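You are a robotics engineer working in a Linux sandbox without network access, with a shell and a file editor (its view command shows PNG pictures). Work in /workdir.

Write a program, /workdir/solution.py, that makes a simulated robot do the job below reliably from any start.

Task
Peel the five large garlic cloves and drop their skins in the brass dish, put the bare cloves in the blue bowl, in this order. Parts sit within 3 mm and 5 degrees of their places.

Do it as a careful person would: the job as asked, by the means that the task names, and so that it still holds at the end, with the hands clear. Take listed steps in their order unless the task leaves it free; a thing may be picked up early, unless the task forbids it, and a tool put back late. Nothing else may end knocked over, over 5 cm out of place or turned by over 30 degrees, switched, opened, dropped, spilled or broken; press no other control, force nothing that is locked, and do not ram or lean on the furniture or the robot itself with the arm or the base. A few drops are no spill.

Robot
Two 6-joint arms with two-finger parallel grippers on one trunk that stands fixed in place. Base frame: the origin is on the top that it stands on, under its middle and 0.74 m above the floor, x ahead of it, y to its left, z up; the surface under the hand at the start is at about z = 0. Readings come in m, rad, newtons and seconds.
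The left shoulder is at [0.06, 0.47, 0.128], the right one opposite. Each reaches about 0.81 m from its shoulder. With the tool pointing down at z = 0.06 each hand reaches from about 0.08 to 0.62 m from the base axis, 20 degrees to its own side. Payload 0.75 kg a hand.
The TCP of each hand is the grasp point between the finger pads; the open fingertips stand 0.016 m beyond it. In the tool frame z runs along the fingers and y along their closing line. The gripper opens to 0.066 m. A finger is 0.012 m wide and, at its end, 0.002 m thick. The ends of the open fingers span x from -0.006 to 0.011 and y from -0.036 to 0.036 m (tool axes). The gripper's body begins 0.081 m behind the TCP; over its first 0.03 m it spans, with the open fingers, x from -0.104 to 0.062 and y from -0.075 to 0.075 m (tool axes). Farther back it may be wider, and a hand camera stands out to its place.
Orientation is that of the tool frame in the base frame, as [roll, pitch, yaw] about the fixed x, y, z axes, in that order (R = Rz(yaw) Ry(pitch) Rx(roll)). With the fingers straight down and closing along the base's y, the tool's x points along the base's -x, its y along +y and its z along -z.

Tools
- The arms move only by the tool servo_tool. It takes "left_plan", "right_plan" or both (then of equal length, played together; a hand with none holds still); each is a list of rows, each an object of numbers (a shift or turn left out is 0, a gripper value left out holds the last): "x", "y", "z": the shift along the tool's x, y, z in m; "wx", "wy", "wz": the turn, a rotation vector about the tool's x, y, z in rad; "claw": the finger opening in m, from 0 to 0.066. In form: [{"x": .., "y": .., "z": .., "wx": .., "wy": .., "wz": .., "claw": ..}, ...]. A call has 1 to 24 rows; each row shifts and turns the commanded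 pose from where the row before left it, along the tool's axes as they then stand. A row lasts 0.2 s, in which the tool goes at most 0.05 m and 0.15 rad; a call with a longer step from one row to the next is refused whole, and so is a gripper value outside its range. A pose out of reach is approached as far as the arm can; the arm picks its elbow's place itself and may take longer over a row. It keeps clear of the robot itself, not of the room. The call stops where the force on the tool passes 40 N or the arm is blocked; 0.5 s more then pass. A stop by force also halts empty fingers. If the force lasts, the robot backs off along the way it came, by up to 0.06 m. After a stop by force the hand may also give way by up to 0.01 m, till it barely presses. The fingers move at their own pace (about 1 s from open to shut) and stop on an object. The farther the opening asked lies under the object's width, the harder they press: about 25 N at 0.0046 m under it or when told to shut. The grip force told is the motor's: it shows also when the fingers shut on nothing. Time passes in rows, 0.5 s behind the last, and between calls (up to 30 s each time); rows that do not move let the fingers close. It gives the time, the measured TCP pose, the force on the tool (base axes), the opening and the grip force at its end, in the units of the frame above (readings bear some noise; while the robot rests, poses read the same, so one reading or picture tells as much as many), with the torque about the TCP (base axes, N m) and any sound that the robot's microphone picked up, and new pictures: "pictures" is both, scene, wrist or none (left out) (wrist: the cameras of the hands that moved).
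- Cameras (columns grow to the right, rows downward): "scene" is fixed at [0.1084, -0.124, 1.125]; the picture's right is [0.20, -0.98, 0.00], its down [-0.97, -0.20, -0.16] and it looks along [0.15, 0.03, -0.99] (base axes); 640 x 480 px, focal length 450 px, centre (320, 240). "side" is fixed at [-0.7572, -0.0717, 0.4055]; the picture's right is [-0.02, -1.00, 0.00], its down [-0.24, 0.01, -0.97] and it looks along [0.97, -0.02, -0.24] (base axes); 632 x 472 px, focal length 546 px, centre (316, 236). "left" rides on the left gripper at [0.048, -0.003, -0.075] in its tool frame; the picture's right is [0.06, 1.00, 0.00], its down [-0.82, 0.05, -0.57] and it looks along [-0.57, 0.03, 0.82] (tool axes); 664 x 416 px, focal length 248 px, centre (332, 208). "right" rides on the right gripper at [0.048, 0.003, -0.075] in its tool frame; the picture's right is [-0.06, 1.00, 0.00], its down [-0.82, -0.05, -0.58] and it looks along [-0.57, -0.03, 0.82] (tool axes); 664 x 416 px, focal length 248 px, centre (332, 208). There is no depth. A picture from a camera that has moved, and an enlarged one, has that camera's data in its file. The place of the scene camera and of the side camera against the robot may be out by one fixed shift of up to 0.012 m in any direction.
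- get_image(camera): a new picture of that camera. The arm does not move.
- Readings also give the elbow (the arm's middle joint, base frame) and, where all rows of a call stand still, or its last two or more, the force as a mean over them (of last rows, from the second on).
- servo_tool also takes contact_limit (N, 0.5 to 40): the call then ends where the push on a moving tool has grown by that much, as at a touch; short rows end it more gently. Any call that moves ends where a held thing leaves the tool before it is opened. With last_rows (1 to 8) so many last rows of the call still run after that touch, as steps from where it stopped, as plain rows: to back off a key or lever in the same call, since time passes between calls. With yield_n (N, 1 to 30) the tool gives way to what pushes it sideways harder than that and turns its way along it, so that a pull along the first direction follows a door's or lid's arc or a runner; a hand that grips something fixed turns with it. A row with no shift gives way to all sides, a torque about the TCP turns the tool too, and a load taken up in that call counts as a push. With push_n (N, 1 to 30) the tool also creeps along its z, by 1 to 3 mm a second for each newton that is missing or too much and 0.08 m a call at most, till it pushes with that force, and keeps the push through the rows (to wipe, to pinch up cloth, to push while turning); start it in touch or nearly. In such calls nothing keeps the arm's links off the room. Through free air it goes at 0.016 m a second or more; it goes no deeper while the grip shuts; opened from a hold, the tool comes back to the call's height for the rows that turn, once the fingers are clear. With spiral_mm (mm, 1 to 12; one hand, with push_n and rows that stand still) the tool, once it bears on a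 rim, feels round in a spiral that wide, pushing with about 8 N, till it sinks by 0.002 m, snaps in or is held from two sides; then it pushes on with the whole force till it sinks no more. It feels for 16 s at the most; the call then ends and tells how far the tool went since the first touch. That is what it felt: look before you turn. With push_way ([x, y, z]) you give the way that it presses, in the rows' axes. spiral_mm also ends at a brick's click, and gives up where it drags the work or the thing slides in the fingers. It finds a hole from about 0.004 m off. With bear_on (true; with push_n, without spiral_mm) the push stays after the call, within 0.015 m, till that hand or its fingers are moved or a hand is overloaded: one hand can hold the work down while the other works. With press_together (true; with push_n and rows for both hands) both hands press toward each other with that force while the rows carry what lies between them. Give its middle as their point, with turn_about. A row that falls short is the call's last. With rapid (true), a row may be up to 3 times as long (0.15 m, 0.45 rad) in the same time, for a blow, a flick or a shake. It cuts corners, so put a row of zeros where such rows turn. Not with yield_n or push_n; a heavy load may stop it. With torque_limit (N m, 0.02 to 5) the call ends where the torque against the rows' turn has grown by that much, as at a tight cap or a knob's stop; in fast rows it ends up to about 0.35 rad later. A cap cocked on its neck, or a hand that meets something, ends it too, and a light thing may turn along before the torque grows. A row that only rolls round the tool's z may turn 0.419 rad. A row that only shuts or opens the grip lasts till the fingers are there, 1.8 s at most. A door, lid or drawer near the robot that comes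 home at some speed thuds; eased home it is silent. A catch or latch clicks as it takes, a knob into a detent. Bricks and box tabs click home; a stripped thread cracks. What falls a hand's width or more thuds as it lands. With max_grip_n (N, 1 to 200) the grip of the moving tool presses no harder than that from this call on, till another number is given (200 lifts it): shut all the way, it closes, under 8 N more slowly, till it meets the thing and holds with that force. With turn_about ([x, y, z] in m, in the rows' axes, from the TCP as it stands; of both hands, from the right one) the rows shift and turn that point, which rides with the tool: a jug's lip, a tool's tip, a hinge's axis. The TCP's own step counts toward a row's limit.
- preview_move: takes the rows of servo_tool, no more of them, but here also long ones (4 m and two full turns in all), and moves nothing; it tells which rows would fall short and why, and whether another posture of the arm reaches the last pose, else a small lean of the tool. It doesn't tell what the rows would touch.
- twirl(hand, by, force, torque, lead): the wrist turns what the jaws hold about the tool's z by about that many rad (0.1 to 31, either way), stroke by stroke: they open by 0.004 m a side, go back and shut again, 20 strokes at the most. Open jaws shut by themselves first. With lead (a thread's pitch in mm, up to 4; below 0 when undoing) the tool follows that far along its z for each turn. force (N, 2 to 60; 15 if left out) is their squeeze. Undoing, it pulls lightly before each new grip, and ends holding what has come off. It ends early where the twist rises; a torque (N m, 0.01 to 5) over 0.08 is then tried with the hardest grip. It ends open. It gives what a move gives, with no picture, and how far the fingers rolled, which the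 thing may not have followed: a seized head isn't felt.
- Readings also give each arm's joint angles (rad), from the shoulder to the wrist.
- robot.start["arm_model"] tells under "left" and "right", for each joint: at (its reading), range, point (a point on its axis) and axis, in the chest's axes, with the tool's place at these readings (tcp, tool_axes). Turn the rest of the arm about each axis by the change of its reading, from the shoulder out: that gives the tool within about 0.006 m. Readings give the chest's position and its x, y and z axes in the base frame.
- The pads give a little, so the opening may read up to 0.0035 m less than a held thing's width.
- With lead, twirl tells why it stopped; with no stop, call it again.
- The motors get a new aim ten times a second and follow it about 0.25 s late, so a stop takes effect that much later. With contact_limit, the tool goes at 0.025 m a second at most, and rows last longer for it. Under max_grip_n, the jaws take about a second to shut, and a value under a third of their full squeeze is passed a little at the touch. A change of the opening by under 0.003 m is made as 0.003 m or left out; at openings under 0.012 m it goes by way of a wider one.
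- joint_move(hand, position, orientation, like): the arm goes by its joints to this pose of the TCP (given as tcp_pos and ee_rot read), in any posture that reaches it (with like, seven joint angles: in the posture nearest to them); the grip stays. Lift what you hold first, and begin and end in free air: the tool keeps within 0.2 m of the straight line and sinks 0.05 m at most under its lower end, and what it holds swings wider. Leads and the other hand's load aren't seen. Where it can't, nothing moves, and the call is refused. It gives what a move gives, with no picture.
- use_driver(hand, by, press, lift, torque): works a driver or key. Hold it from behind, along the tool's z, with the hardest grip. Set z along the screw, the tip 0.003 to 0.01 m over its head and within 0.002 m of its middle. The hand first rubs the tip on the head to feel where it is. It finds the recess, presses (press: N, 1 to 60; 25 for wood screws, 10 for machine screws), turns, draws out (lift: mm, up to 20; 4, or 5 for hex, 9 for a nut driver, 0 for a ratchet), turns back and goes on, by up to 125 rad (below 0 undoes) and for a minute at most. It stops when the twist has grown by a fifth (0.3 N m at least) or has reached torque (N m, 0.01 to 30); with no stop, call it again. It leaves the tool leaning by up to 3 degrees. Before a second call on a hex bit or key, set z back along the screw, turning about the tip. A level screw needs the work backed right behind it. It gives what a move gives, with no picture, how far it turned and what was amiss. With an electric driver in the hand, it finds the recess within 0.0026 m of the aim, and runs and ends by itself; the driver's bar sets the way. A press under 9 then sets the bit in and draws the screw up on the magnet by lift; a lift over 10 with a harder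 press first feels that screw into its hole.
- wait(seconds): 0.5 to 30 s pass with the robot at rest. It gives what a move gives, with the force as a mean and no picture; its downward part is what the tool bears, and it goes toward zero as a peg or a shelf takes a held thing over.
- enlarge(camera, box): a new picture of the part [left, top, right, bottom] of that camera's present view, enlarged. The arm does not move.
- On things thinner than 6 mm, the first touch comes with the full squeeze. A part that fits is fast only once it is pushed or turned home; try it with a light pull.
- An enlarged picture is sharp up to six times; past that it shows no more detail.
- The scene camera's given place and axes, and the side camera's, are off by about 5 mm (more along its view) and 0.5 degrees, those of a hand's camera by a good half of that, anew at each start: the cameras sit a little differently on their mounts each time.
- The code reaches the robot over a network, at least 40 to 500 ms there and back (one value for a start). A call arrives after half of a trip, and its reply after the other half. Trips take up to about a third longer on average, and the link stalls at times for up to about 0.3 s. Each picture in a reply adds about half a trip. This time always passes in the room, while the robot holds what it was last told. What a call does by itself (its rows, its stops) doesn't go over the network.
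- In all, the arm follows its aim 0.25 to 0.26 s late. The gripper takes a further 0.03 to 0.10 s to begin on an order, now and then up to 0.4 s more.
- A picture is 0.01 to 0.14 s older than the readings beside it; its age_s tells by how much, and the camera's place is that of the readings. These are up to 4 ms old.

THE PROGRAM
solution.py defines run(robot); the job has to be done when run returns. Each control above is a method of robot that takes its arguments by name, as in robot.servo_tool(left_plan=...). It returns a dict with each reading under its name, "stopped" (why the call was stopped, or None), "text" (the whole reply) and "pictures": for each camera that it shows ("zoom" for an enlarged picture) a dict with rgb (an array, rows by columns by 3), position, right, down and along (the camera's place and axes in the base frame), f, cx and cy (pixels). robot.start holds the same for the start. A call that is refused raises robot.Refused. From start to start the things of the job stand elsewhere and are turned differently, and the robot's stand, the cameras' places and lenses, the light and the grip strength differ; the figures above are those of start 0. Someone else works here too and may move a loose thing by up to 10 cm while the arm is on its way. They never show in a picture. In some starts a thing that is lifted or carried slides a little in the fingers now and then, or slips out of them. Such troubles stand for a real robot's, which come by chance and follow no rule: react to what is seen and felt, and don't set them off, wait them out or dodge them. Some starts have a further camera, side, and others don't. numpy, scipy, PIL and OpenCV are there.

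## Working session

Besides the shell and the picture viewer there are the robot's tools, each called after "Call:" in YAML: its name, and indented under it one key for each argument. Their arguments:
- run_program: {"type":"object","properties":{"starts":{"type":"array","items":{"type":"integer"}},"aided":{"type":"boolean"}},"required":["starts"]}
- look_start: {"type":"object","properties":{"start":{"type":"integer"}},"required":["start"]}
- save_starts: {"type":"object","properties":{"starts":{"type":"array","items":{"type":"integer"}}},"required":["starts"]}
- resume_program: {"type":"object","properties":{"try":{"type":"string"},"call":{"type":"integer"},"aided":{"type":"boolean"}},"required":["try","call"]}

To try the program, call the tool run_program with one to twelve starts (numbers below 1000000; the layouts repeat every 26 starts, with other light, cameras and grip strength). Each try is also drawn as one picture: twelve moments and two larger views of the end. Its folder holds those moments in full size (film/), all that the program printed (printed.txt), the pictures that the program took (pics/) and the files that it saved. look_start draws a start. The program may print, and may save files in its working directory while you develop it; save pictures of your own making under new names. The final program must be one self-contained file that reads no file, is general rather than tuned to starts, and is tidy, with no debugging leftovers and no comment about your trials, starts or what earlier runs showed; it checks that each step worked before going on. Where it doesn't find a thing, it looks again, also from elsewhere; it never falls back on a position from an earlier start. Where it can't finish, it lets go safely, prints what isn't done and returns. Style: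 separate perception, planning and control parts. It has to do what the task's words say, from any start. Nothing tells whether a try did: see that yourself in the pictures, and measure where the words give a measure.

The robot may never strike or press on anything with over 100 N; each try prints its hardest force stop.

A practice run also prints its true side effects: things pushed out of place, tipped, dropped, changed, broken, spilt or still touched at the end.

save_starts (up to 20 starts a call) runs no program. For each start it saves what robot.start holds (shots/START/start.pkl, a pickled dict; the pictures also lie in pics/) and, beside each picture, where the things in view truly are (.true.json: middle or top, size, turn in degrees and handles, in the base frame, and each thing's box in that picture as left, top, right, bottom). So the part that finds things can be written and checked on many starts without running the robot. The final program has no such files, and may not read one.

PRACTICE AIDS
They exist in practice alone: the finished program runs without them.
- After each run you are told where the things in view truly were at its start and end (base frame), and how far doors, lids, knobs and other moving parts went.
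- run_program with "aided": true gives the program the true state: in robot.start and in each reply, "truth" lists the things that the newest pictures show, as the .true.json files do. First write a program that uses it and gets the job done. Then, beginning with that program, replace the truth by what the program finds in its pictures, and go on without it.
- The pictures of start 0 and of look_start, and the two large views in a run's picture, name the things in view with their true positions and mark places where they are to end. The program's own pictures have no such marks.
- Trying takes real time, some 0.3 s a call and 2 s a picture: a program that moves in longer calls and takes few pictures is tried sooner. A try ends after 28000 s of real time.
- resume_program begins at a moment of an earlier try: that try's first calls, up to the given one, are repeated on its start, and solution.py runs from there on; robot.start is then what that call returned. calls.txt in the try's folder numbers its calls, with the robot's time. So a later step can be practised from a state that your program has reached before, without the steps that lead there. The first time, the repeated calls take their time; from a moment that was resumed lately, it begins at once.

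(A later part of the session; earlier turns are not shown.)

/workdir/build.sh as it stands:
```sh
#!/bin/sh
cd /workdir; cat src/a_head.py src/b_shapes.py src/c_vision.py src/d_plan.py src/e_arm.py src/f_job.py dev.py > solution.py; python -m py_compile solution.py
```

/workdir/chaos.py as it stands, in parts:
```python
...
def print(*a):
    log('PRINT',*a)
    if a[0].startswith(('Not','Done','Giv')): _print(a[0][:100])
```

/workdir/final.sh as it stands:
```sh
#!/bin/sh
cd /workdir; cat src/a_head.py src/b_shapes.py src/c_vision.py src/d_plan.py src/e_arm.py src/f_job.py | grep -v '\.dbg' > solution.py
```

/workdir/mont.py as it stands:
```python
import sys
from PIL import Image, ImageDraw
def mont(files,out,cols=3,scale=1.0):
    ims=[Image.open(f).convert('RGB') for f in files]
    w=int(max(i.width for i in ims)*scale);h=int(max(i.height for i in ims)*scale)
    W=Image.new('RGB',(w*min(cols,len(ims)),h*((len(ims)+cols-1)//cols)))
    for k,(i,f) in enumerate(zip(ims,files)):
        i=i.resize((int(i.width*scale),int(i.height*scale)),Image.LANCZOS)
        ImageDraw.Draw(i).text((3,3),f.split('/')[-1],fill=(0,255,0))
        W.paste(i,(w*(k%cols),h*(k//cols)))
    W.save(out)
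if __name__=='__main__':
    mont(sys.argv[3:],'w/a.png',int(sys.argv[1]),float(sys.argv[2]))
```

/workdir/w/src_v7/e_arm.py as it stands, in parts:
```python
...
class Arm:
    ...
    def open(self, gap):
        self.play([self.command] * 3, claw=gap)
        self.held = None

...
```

View /workdir/w/a.png

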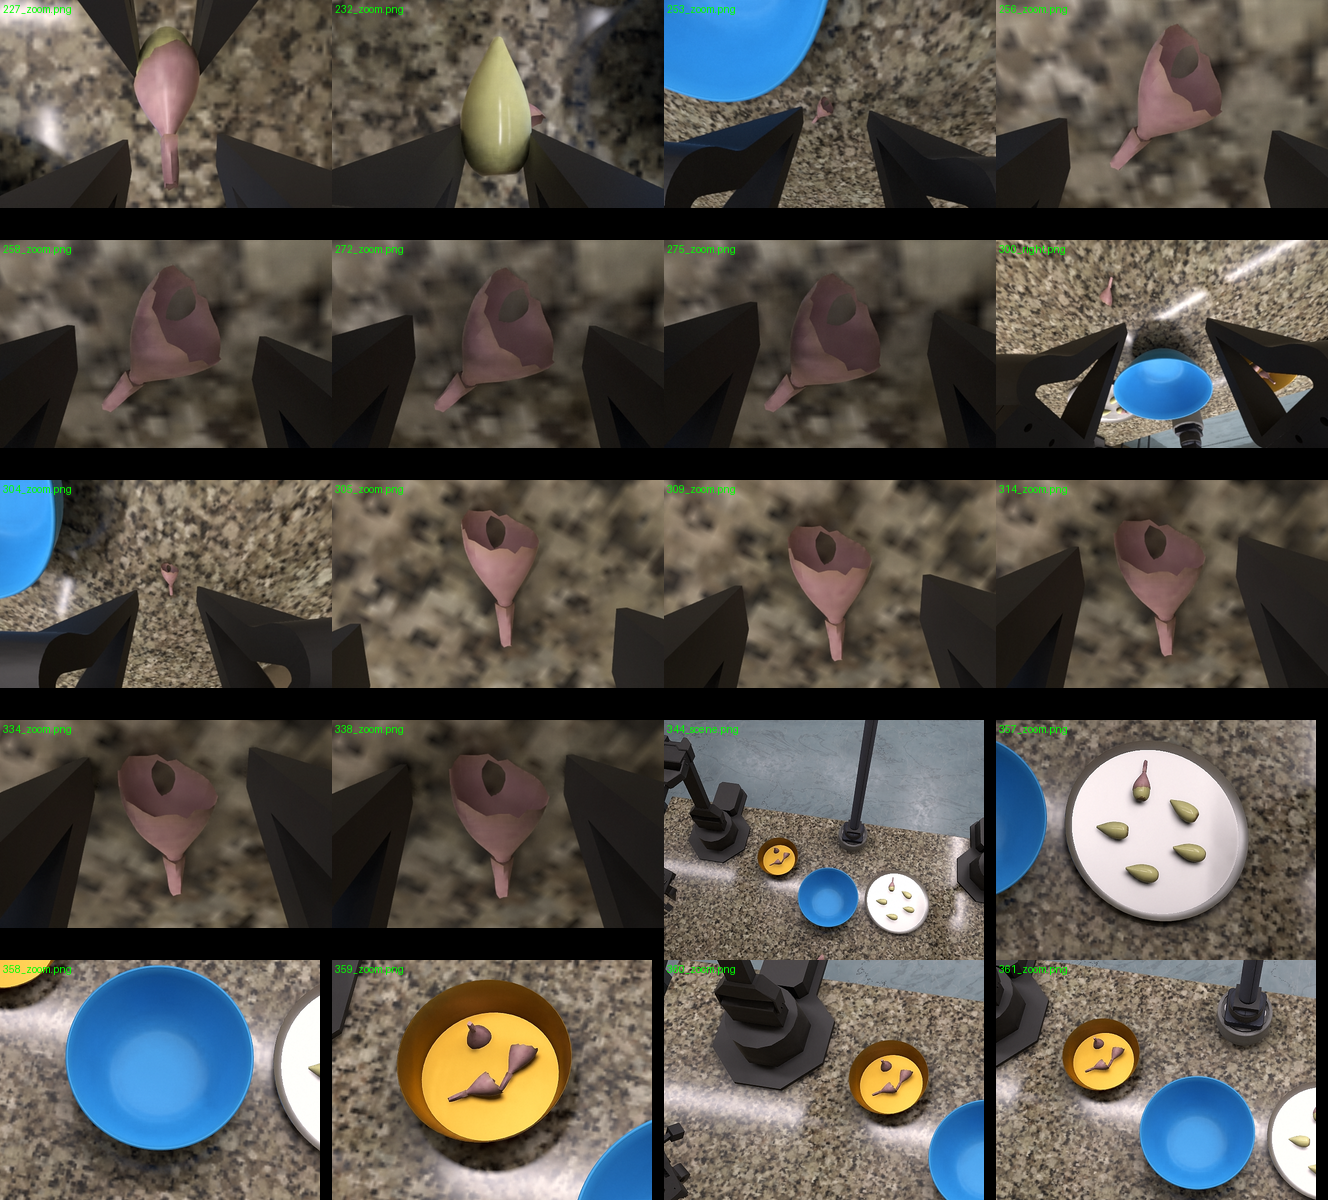

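```bash
cd /workdir && ./build.sh && cat lg.sh
```

```text
#!/bin/sh
grep -v "TEXT None \[\"[a-z]* joints allow a turn about the tool's z of: [^\"]*\"\]$" /workdir/runs/$1/log.txt | sed "s/\"[a-z]* joints allow a turn about the tool's z of: [^\"]*\",\? \?//; s/; the commanded pose is now the measured one//g" | cut -c1-${2:-200}
```

Call:
run_program:
  starts: [36027]
  aided: true

```text
start 36027: the program ran to its end; ended at 659 s after 529 calls; force stops 0; side effects: none; picture: runs/026_start36027/film.png
truly, at the start (base frame, m): large clove skin middle [0.14, 0.152, 0.01], turned -95.0 degrees; large clove skin middle [0.204, 0.104, 0.01], turned -10.0 degrees; large clove skin middle [0.261, 0.149, 0.01], turned 42.0 degrees; large clove skin middle [0.24, 0.225, 0.01], turned 129.0 degrees; large clove skin middle [0.164, 0.224, 0.01], turned -163.0 degrees; large garlic clove middle [0.156, 0.152, 0.012], turned -95.0 degrees; large garlic clove middle [0.205, 0.12, 0.012], turned -10.0 degrees; large garlic clove middle [0.25, 0.16, 0.012], turned 42.0 degrees; large garlic clove middle [0.229, 0.214, 0.012], turned 129.0 degrees; large garlic clove middle [0.17, 0.21, 0.012], turned -163.0 degrees; brass dish middle [0.12, -0.24, 0.021], turned -90.0 degrees; steel plate middle [0.202, 0.171, 0.007], turned -78.0 degrees
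truly, at the end (base frame, m): large clove skin middle [0.112, -0.225, 0.043], turned 63.0 degrees; large clove skin middle [0.086, -0.233, 0.023], turned 95.0 degrees; large clove skin middle [0.111, -0.216, 0.023], turned 65.0 degrees; large clove skin middle [0.13, -0.244, 0.009], turned -179.0 degrees; large clove skin middle [0.132, -0.208, 0.023], turned 60.0 degrees; large garlic clove middle [0.246, -0.065, 0.014], turned -7.0 degrees; large garlic clove middle [0.226, -0.04, 0.015], turned 2.0 degrees; large garlic clove middle [0.237, -0.017, 0.02], turned 1.0 degrees; large garlic clove middle [0.264, -0.041, 0.014], turned -67.0 degrees; large garlic clove middle [0.25, -0.03, 0.016], turned -23.0 degrees; brass dish middle [0.12, -0.24, 0.021], turned -90.0 degrees; steel plate middle [0.202, 0.172, 0.007], turned -77.0 degrees
[529] Done: 5 of 5 skins are made out in the brass dish.
[529] Done: 5 of 5 bare cloves are made out in the blue bowl.
calls 529 real 623
```

```bash
cd /workdir && ./lg.sh 026_start36027 170 | grep "grip r\|TEXT\|PRINT\|grasp r" | head -30; for r in runs/023_*; do ./lg.sh ${r#runs/} 170 | grep -A1 "grip r" | grep "grip r" | awk '{printf "%s ",$5}'; echo; done; ./lg.sh 023_start2394 170 | grep -B6 -A3 "left the tool" | head -24; grep -h -B1 "missed" runs/02*/log.txt | head
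```

```text
[32 40s]   grip r 0.0035 23.2 at [400.2, -15.9, 139.7] q [0.79, 0.46, 1.33, 0.51, 0.95, 2.15]
[33 43s] TEXT stopped in row 11 (right hand): the held thing left the tool ['heard: pop', 'stopped in row 11 (right hand): the held thing left the tool']
[52 62s] grasp right  lean 0 az 15 open 37.9 intr [-97.0, -2.1, -125.5]
[80 100s]   grip r 0.0167 10.7 at [358.3, -23.5, 16.1] q [0.98, 0.76, 1.12, 0.0, 1.26, -2.43]
[129 175s]   grip r 0.003 22.9 at [397.7, -13.9, 145.7] q [0.8, 0.45, 1.34, 0.5, 0.93, 2.19]
[130 177s] TEXT None ['heard: pop']
[193 252s]   grip r 0.0032 23.3 at [400.7, -18.0, 142.0] q [0.78, 0.46, 1.33, 0.51, 0.96, 2.15]
[194 254s] TEXT None ['heard: pop']
[251 332s]   grip r 0.0032 22.7 at [398.6, -15.8, 139.8] q [0.79, 0.46, 1.33, 0.52, 0.96, 2.13]
[252 335s] TEXT None ['heard: pop']
[304 402s]   grip r 0.0032 22.8 at [401.5, -16.7, 140.3] q [0.78, 0.47, 1.32, 0.51, 0.96, 2.15]
[305 404s] TEXT None ['heard: pop']
[529 659s] PRINT Done: 5 of 5 skins are made out in the brass dish.
[529 659s] PRINT Done: 5 of 5 bare cloves are made out in the blue bowl.
0.0032 0.0032 0.003 0.0029 0.0034 
0.003 0.003 0.003 0.003 0.003 
0.0031 0.0034 0.0031 0.0034 0.0034 
0.0026 0.003 0.003 0.003 0.003 
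0.0026 0.003 0.003 0.003 0.003 
0.0032 0.0032 0.0036 0.0028 0.0176 0.0032 
0.0031 0.0031 0.0031 0.0031 0.0031 
0.0028 0.0031 0.0028 0.0031 0.0028 
0.0034 0.0034 0.0034 0.0034 0.0034 
0.0027 0.0029 0.0029 0.0029 0.003 
0.0032 0.0028 0.0028 0.0028 0.0032 
0.003 0.003 0.0037 0.0027 0.0025 
[217 265s] measure u ok mis 0.2 cov 0.96 moved [0.9, 2.0, 16.4] [9.5, 1.3, -5.7]
[218 266s]   settle r 1 calls, off [-3.1, -2.9, 2.6] [0.2, -0.6, 0.3] lag [2.6, -1.0, 0.9] F [1.9, 0.1, 3.5]
[219 266s] measure u ok mis 0.1 cov 0.97 moved [-0.6, -1.8, -1.0] [2.6, -1.6, 0.2]
[220 268s]   settle r 1 calls, off [0.3, 0.3, 0.1] [0.3, 0.1, -0.3] lag [2.3, -1.2, 0.9] F [1.2, 1.5, 3.6]
[221 268s] measure u ok mis 0.1 cov 0.96 moved [0.9, -2.0, -2.0] [3.5, -1.2, -0.2]
[222 270s]   grip r 0.0028 20.7 at [392.7, -21.1, 145.7] q [0.82, 0.39, 1.43, 0.43, 0.84, 2.35]
[223 273s] TEXT stopped in row 10 (right hand): the held thing left the tool ['heard: pop, thud', 'stopped in row 10 (right hand): the held thing left the tool']
[225 274s] measure b ok mis 0.2 cov 0.93 moved [0.1, -1.4, -4.5] [-0.1, 8.4, 1.1]
[227 278s] >> put left plate
[229 282s] vessel plate [194.0, 196.0] [53 45] [2 4]
[472 563s] TEXT None ["left joints allow a turn about the tool's z of: [4.712, -1.222]"]
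[472 563s] PRINT Trying again: the fingers missed the unpeeled clove
--
[533 650s] TEXT None ["left joints allow a turn about the tool's z of: [5.061, -0.873]"]
[533 650s] PRINT Trying again: the fingers missed the unpeeled clove
--
[1050 1734s] TEXT None ["left joints allow a turn about the tool's z of: [2.443, -3.491]"]
[1050 1734s] PRINT Trying again: the fingers missed the bare clove
--
[421 573s] TEXT None ["right joints allow a turn about the tool's z of: [5.236, -0.698]"]
```

```bash
cd /workdir && for r in runs/024_* runs/023_start2394 runs/020_*; do ./lg.sh ${r#runs/} 150 | awk -v r=${r#runs/} '/>> pick/{s=($0~/pick skin/)} s&&/ grip |PRINT|grasp /{print r,$0} /grip /&&s{s=2} />> put|>> survey/{if(s&&/put/)print r,"   put"; s=0}' | cut -c1-135; done | head -70
```

```text
024_start26 [202 281s] grasp right  lean 0 az -90 open 35.6 intr [-251.6, -28.0, -87.8]
024_start26 [231 310s]   grip r 0.0168 10.6 at [336.6, -245.7, 19.0] q [0.68, 0.22, 2.04, 0.0, 0.88, -0.89]
024_start26    put
024_start26 [462 621s] grasp right  lean 0 az -150 open 35.6 intr [-309.9, -60.9, -100.4]
024_start26 [488 646s]   grip r 0.014 11.2 at [337.0, -257.6, 18.9] q [0.66, 0.2, 2.06, -0.0, 0.88, 0.13]
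024_start26    put
024_start29 [191 296s] grasp right  lean 0 az -98 open 35.6 intr [-160.0, -16.4, -109.9]
024_start29 [217 331s]   grip r 0.0174 9.6 at [381.0, -153.8, 19.3] q [0.78, 0.47, 1.62, 0.0, 1.04, -0.66]
024_start29    put
024_start29 [242 367s] grasp right  lean 0 az -120 open 35.0 intr [-95.1, 70.2, -113.2]
024_start29 [245 371s] PRINT Trying again: the skin was lost from sight
024_start29 [462 733s] grasp right  lean 0 az -75 open 34.0 intr [-112.7, 60.1, -102.4]
024_start29 [472 750s] PRINT Trying again: the skin was lost from sight
024_start29 [495 795s] grasp right DRAG lean 0 az 97 open 66.0 intr [-114.2, 59.0, -89.3]
024_start29 [563 898s] grasp right  lean 0 az -165 open 35.9 intr [-99.8, 71.0, -115.4]
024_start29 [565 906s] PRINT Trying again: the skin is not where it was seen
024_start29 [620 994s] grasp right  lean 0 az -30 open 34.2 intr [-98.5, 63.4, -101.8]
024_start29 [623 1005s] PRINT Trying again: the skin is not where it was seen
024_start29 [671 1095s] grasp right DRAG lean 0 az 150 open 66.0 intr [-93.8, 68.5, -89.8]
024_start29 [712 1147s] PRINT Trying again: the fingers can't get around the skin
024_start29 [759 1235s] grasp right  lean 0 az -120 open 35.0 intr [-101.6, 70.7, -95.7]
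024_start29 [761 1238s] PRINT Trying again: the skin is not where it was seen
024_start29 [806 1321s] grasp right  lean 0 az -75 open 34.0 intr [-111.0, 69.9, -89.9]
024_start29 [808 1325s] PRINT Trying again: the skin is not where it was seen
024_start29 [853 1407s] grasp right DRAG lean 0 az 135 open 66.0 intr [-93.9, 63.9, -69.4]
024_start29 [907 1470s] grasp right  lean 0 az -165 open 35.9 intr [-90.7, 63.6, -87.2]
024_start29 [909 1484s] PRINT Trying again: the skin is not where it was seen
024_start29 [957 1574s] grasp right  lean 0 az -30 open 34.2 intr [-89.7, 68.3, -85.4]
024_start29 [959 1579s] PRINT Trying again: the skin is not where it was seen
024_start29 [964 1583s] grasp right DRAG lean 0 az 90 open 66.0 intr [-104.9, 64.6, -88.4]
024_start29 [966 1592s] PRINT Trying again: the skin is not where it was seen
024_start31 [241 292s] grasp right  lean 0 az 135 open 35.6 intr [-294.4, -32.5, -58.3]
024_start31 [264 318s]   grip r 0.0172 9.1 at [300.5, -260.8, 19.5] q [0.72, 0.11, 2.19, -0.0, 0.83, 1.5]
024_start31    put
024_start36 [62 76s] grasp right  lean 0 az -158 open 58.4 intr [-111.0, -1.0, -178.6]
024_start36 [87 112s]   grip r 0.0232 4.9 at [374.3, -45.1, 20.7] q [0.93, 0.71, 1.18, 0.0, 1.23, 0.55]
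024_start36 [88 114s] PRINT Trying again: the right hand stopped: stopped in row 4 (right hand): the held thing left the tool
024_start36 [344 465s] grasp right  lean 0 az -105 open 35.6 intr [-177.6, -28.0, -106.0]
024_start36 [370 504s]   grip r 0.0165 9.5 at [375.5, -192.7, 17.8] q [0.72, 0.39, 1.76, -0.0, 0.99, -0.58]
024_start36    put
024_start36 [390 523s] grasp right  lean 0 az 7 open 57.7 intr [-112.1, -1.6, -106.9]
024_start36 [420 571s]   grip r 0.0 10.5 at [365.0, -61.9, 15.7] q [0.93, 0.67, 1.28, -0.0, 1.2, -2.33]
024_start36 [421 573s] PRINT Trying again: the fingers missed the skin
024_start36 [438 591s] grasp right  lean 15 az -157 open 36.2 intr [-126.8, 6.1, -166.5]
024_start36 [466 624s]   grip r 0.0179 10.0 at [347.3, -67.9, 14.9] q [0.87, 0.72, 1.21, 0.22, 1.38, 0.41]
024_start36    put
024_start45 [82 104s] grasp right  lean 0 az -60 open 35.6 intr [-212.4, -28.0, -123.7]
024_start45 [110 142s]   grip r 0.0178 10.1 at [374.3, -47.8, 18.8] q [0.93, 0.72, 1.18, 0.0, 1.25, -1.16]
024_start45    put
024_start46 [225 338s] grasp right  lean 0 az -120 open 35.6 intr [-187.6, -24.9, -149.6]
024_start46 [247 373s]   grip r 0.0154 9.7 at [404.8, -116.0, 20.3] q [0.8, 0.61, 1.38, 0.01, 1.16, -0.26]
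024_start46    put
024_start46 [474 747s] grasp right  lean 0 az -30 open 35.6 intr [-216.7, -34.0, -3.3]
024_start46 [480 759s] PRINT Trying again: the right hand stopped: stopped in row 4 (right hand): the force on the tool passed its limi
024_start46 [527 837s] grasp right  lean 0 az -158 open 35.6 intr [-246.7, -28.0, 1.1]
024_start46 [545 860s]   grip r 0.0174 9.6 at [204.1, -260.5, 20.7] q [0.97, -0.06, 2.41, -0.0, 0.8, 0.58]
024_start46    put
024_start46 [938 1385s] grasp right  lean 0 az -105 open 34.4 intr [-49.0, 65.4, -128.0]
024_start46 [970 1424s] PRINT Trying again: the fingers can't get around the skin
024_start49 [72 71s] grasp right  lean 0 az -83 open 35.6 intr [-221.5, -28.0, -128.9]
024_start49 [97 103s]   grip r 0.0172 10.9 at [386.5, -204.8, 17.9] q [0.68, 0.39, 1.76, 0.0, 0.99, -1.03]
024_start49    put
024_start49 [173 198s] grasp right  lean 0 az -90 open 35.6 intr [-160.0, -8.7, -161.6]
024_start49 [203 236s]   grip r 0.0168 11.9 at [406.4, -96.5, 17.5] q [0.82, 0.66, 1.3, 0.0, 1.18, -0.75]
024_start49    put
024_start51 [107 142s] grasp right  lean 0 az -135 open 35.6 intr [-196.0, -1.2, -182.0]
024_start51 [135 175s]   grip r 0.0154 9.5 at [340.1, -18.0, 18.9] q [1.02, 0.74, 1.15, -0.0, 1.26, 0.23]
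024_start51    put
024_start51 [203 253s] grasp right  lean 0 az -53 open 35.6 intr [-305.7, -55.5, -148.9]
024_start51 [234 291s]   grip r 0.0177 9.6 at [401.2, -154.3, 18.6] q [0.75, 0.51, 1.55, 0.0, 1.07, -1.48]
```

```bash
cd /workdir && python - <<'EOF'
import glob,re
for d in sorted(glob.glob('runs/01[6-9]_*')+glob.glob('runs/02[0346]_*')):
    try: L=open(d+'/log.txt').read().split('\n'); T={int(l.split()[0]):l for l in open(d+'/trace.txt') if 'truth' not in l}
    except Exception: continue
    out=[];F=[]
    for l in L:
        m=re.match(r'\[(\d+) .*grip r ([\d.]+) ([\d.]+)',l)
        if m and float(m[2])<0.006 and float(m[3])>14:
            c=int(m[1]); F.append(float(m[3]))
            g=[re.search(r'gap ([\d.]+)',T[k])[1] if k in T and ' right ' in T[k] else '-' for k in (c+1,c+2)]
            lost=any(x.startswith((f'[{c+1} ',f'[{c+2} ')) and 'left the tool' in x for x in L)
            out.append(f"{float(m[2])*1e3:.1f}>"+('%.1f'%(float(g[0])*1e3) if g[0]!='-' else '-')+('!' if lost else ''))
    if F: print(f'{sum(F)/len(F):5.1f}',d[5:],*out)
EOF

```

```text
 30.2 016_start10 3.0>3.0 3.0>3.0 3.0>3.0 3.0>3.0 2.6>2.6
 27.9 016_start11 3.3>2.9 3.1>2.9 3.5>2.9 3.1>2.9 3.1>2.6
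 24.9 016_start12 2.9>2.9 2.9>2.9 3.2>3.1 3.2>3.1 3.2>3.1
 22.0 016_start13 2.9>2.9 3.2>3.2 2.9>2.9 2.9>2.9 2.9>2.9
 28.0 016_start14 3.4>2.8 2.8>2.5 3.1>2.8 3.7>2.8 3.4>2.5
 33.1 016_start16 2.8>2.8 2.8>2.8 2.8>2.8 3.1>2.8 2.8>2.8
 25.1 016_start17 3.2>2.4 3.2>2.8 2.8>2.8 3.5>3.2 3.2>2.8
 32.8 016_start18 2.7>2.5 2.9>2.5 3.2>2.7 2.9>2.7 3.2>2.7
 33.2 016_start21 2.6>2.6 3.2>2.9 2.9>2.9 2.9>2.9 3.2>2.6
 33.0 016_start22 3.2>3.2 2.9>2.9 2.9>2.9 2.7>2.9 2.9>2.9
 33.0 016_start24 2.7>2.4 3.0>2.7 2.9>2.4 3.0>2.9 3.2>2.9
 33.0 016_start9 2.9>2.9 2.9>2.9 2.9>2.9 2.9>2.9 2.9>2.9
 24.7 020_start0 2.7>3.1 3.1>2.7 3.1>3.1 3.1>3.1
 26.8 020_start1 3.2>2.8 3.2>2.8 3.2>2.8 3.2>3.2 2.8>2.8
 28.0 020_start15 3.5>2.7 3.0>2.9 3.2>2.7 3.2>3.1 3.9>0.0! 3.9>0.0! 4.3>4.2
 33.2 020_start20 3.3>3.1 3.1>2.9 2.9>2.9 3.1>2.9 3.1>2.9
 30.6 020_start3 2.9>2.9 0.0>25.0 0.0>25.0 2.2>2.1 2.9>2.9 2.9>2.9
 27.1 020_start4 3.0>2.7 3.0>2.7 3.2>2.9 3.3>2.7 2.9>2.9
 33.3 020_start5 2.7>2.7 3.2>2.7 2.9>2.7 3.2>2.7 2.5>2.5
 33.2 020_start8 3.3>3.0 3.0>2.6 2.6>2.6 2.6>2.6 2.6>2.6
 28.1 023_start10045 3.2>2.8 3.2>2.8 3.0>2.9 2.9>2.9 3.4>3.2
 21.8 023_start11138 3.0>3.0 3.0>3.3 3.0>3.0 3.0>3.0 3.0>3.0
 22.2 023_start12231 3.1>2.6 3.4>3.1 3.1>2.9 3.4>2.6 3.4>2.9
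 31.9 023_start1301 2.6>2.6 3.0>2.6 3.0>3.0 3.0>2.6 3.0>3.0
 33.0 023_start208 2.6>3.0 3.0>3.0 3.0>3.0 3.0>3.0 3.0>3.0
 21.2 023_start2394 3.2>3.2 3.2>2.8 3.6>3.2 2.8>0.0! 3.2>3.2
 21.0 023_start3487 3.1>3.1 3.1>3.1 3.1>3.1 3.1>3.1 3.1>3.1
 33.1 023_start4580 2.8>2.8 3.1>2.8 2.8>2.5 3.1>2.8 2.8>2.5
 19.9 023_start5673 3.4>3.1 3.4>2.8 3.4>3.1 3.4>2.8 3.4>3.1
 32.9 023_start6766 2.7>2.7 2.9>2.9 2.9>2.9 2.9>2.9 3.0>3.0
 26.9 023_start7859 3.2>2.8 2.8>2.8 2.8>2.8 2.8>2.8 3.2>2.6
 32.9 023_start8952 3.0>3.0 3.0>3.0 3.7>3.5 2.7>2.7 2.5>2.7
 25.9 024_start26 3.0>3.0 3.0>2.8 3.0>3.0 3.2>3.0 3.7>3.7
 33.0 024_start29 2.9>2.9 2.9>2.9 2.9>2.9 3.4>2.9 2.6>2.6
 33.0 024_start31 3.1>2.7 2.7>2.7 2.7>2.7 3.1>2.3 2.7>2.7
 29.9 024_start36 2.8>2.8 2.5>2.8 2.8>2.8 3.1>3.1 2.5>2.8
 32.8 024_start45 3.4>2.8 2.8>2.7 1.1>25.1 3.1>2.9 2.9>2.9 3.1>2.7
 33.1 024_start46 2.9>2.7 3.0>3.0 2.9>0.0! 3.0>2.9 2.6>2.7 2.9>2.9
 24.0 024_start49 3.4>2.9 3.2>2.9 3.2>2.7 3.4>2.9 2.7>2.7
 32.9 024_start51 3.0>2.7 3.3>3.1 2.7>2.7 3.1>2.6
 23.0 026_start36027 3.5>0.0! 3.0>3.0 3.2>3.0 3.2>3.0 3.2>3.0
```

```bash
cd /workdir && grep "^3[0-6] \|^12[89] \|^13[0-2] " runs/026_start36027/trace.txt | grep -v truth | cut -c1-110; python mont.py 3 0.6 $(ls runs/026_start36027/d00{2[5-9],3[0-5]}*.jpg 2>/dev/null | tail -3) $(ls runs/026_start36027/d012[4-8]*.jpg | tail -1) $(ls runs/023_start2394/d0221*.jpg) $(ls runs/026_start36027/d019[0-2]*.jpg | tail -1)
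```

```text
30 38.2 right rows 2 [400.7, -14.7, 142.0] F [0.5, -0.4, 1.9] gap 0.0248 0.0 q [0.79, 0.46, 0.0, 1.32, 0.51, 0
32 40.0 right rows 3 [400.2, -15.9, 139.7] F [3.3, 2.1, 2.2] gap 0.0035 23.2 q [0.79, 0.46, 0.0, 1.33, 0.51, 0
33 43.2 right rows 11 [398.6, -31.7, 135.5] F [-2.9, -3.5, -2.1] gap 0.0 18.0 q [0.77, 0.44, 0.0, 1.39, 0.52, 
34 44.4 left rows 3 [398.2, 31.3, 116.5] F [-0.1, -0.7, -0.9] gap 0.0162 9.8 q [0.77, 0.45, 0.0, 1.42, 0.54, 0
36 47.8 right rows 13 [363.3, -467.5, 197.1] F [5.9, 0.3, 0.8] gap 0.0 17.8 q [-0.0, -0.18, 0.0, 1.87, 0.02, 1
129 174.8 right rows 3 [397.7, -13.9, 145.7] F [3.5, 3.6, -0.6] gap 0.003 22.9 q [0.8, 0.45, 0.0, 1.34, 0.5, 0
130 177.4 right rows 10 [397.5, -27.4, 156.4] F [8.3, 8.5, -0.1] gap 0.003 23.1 q [0.78, 0.4, 0.0, 1.38, 0.5, 
131 179.0 right rows 5 [396.6, -56.6, 171.9] F [7.5, 7.2, 0.4] gap 0.003 22.9 q [0.73, 0.32, 0.0, 1.45, 0.52, 
132 180.2 left rows 3 [396.8, 32.3, 119.8] F [-4.1, 4.1, 0.7] gap 0.0162 10.8 q [0.77, 0.44, 0.0, 1.43, 0.55, 
```

View /workdir/w/a.png

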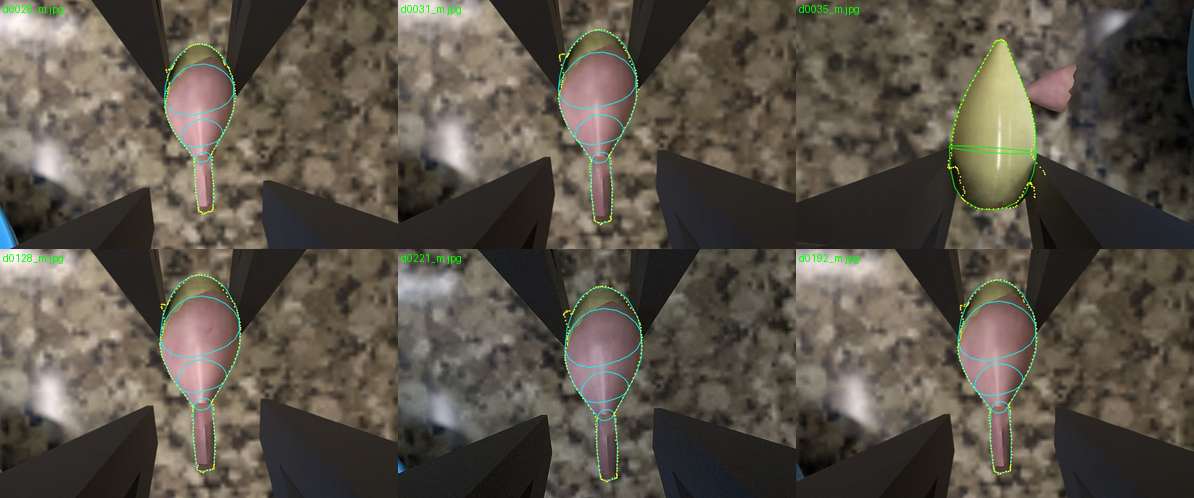

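```bash
cd /workdir && ./final.sh && cmp solution.py w/final_v7.py && cmp solution.py runs/025_start36027/solution.py && echo identical && python -c "
L=[24,25,0,1,2,3,5,6,8,9,10,11]; print([26*(3100+2311*k)+l for k,l in enumerate(L)])"
```

```text
identical
[80624, 140711, 200772, 260859, 320946, 381033, 441121, 501208, 561296, 621383, 681470, 741557]
```

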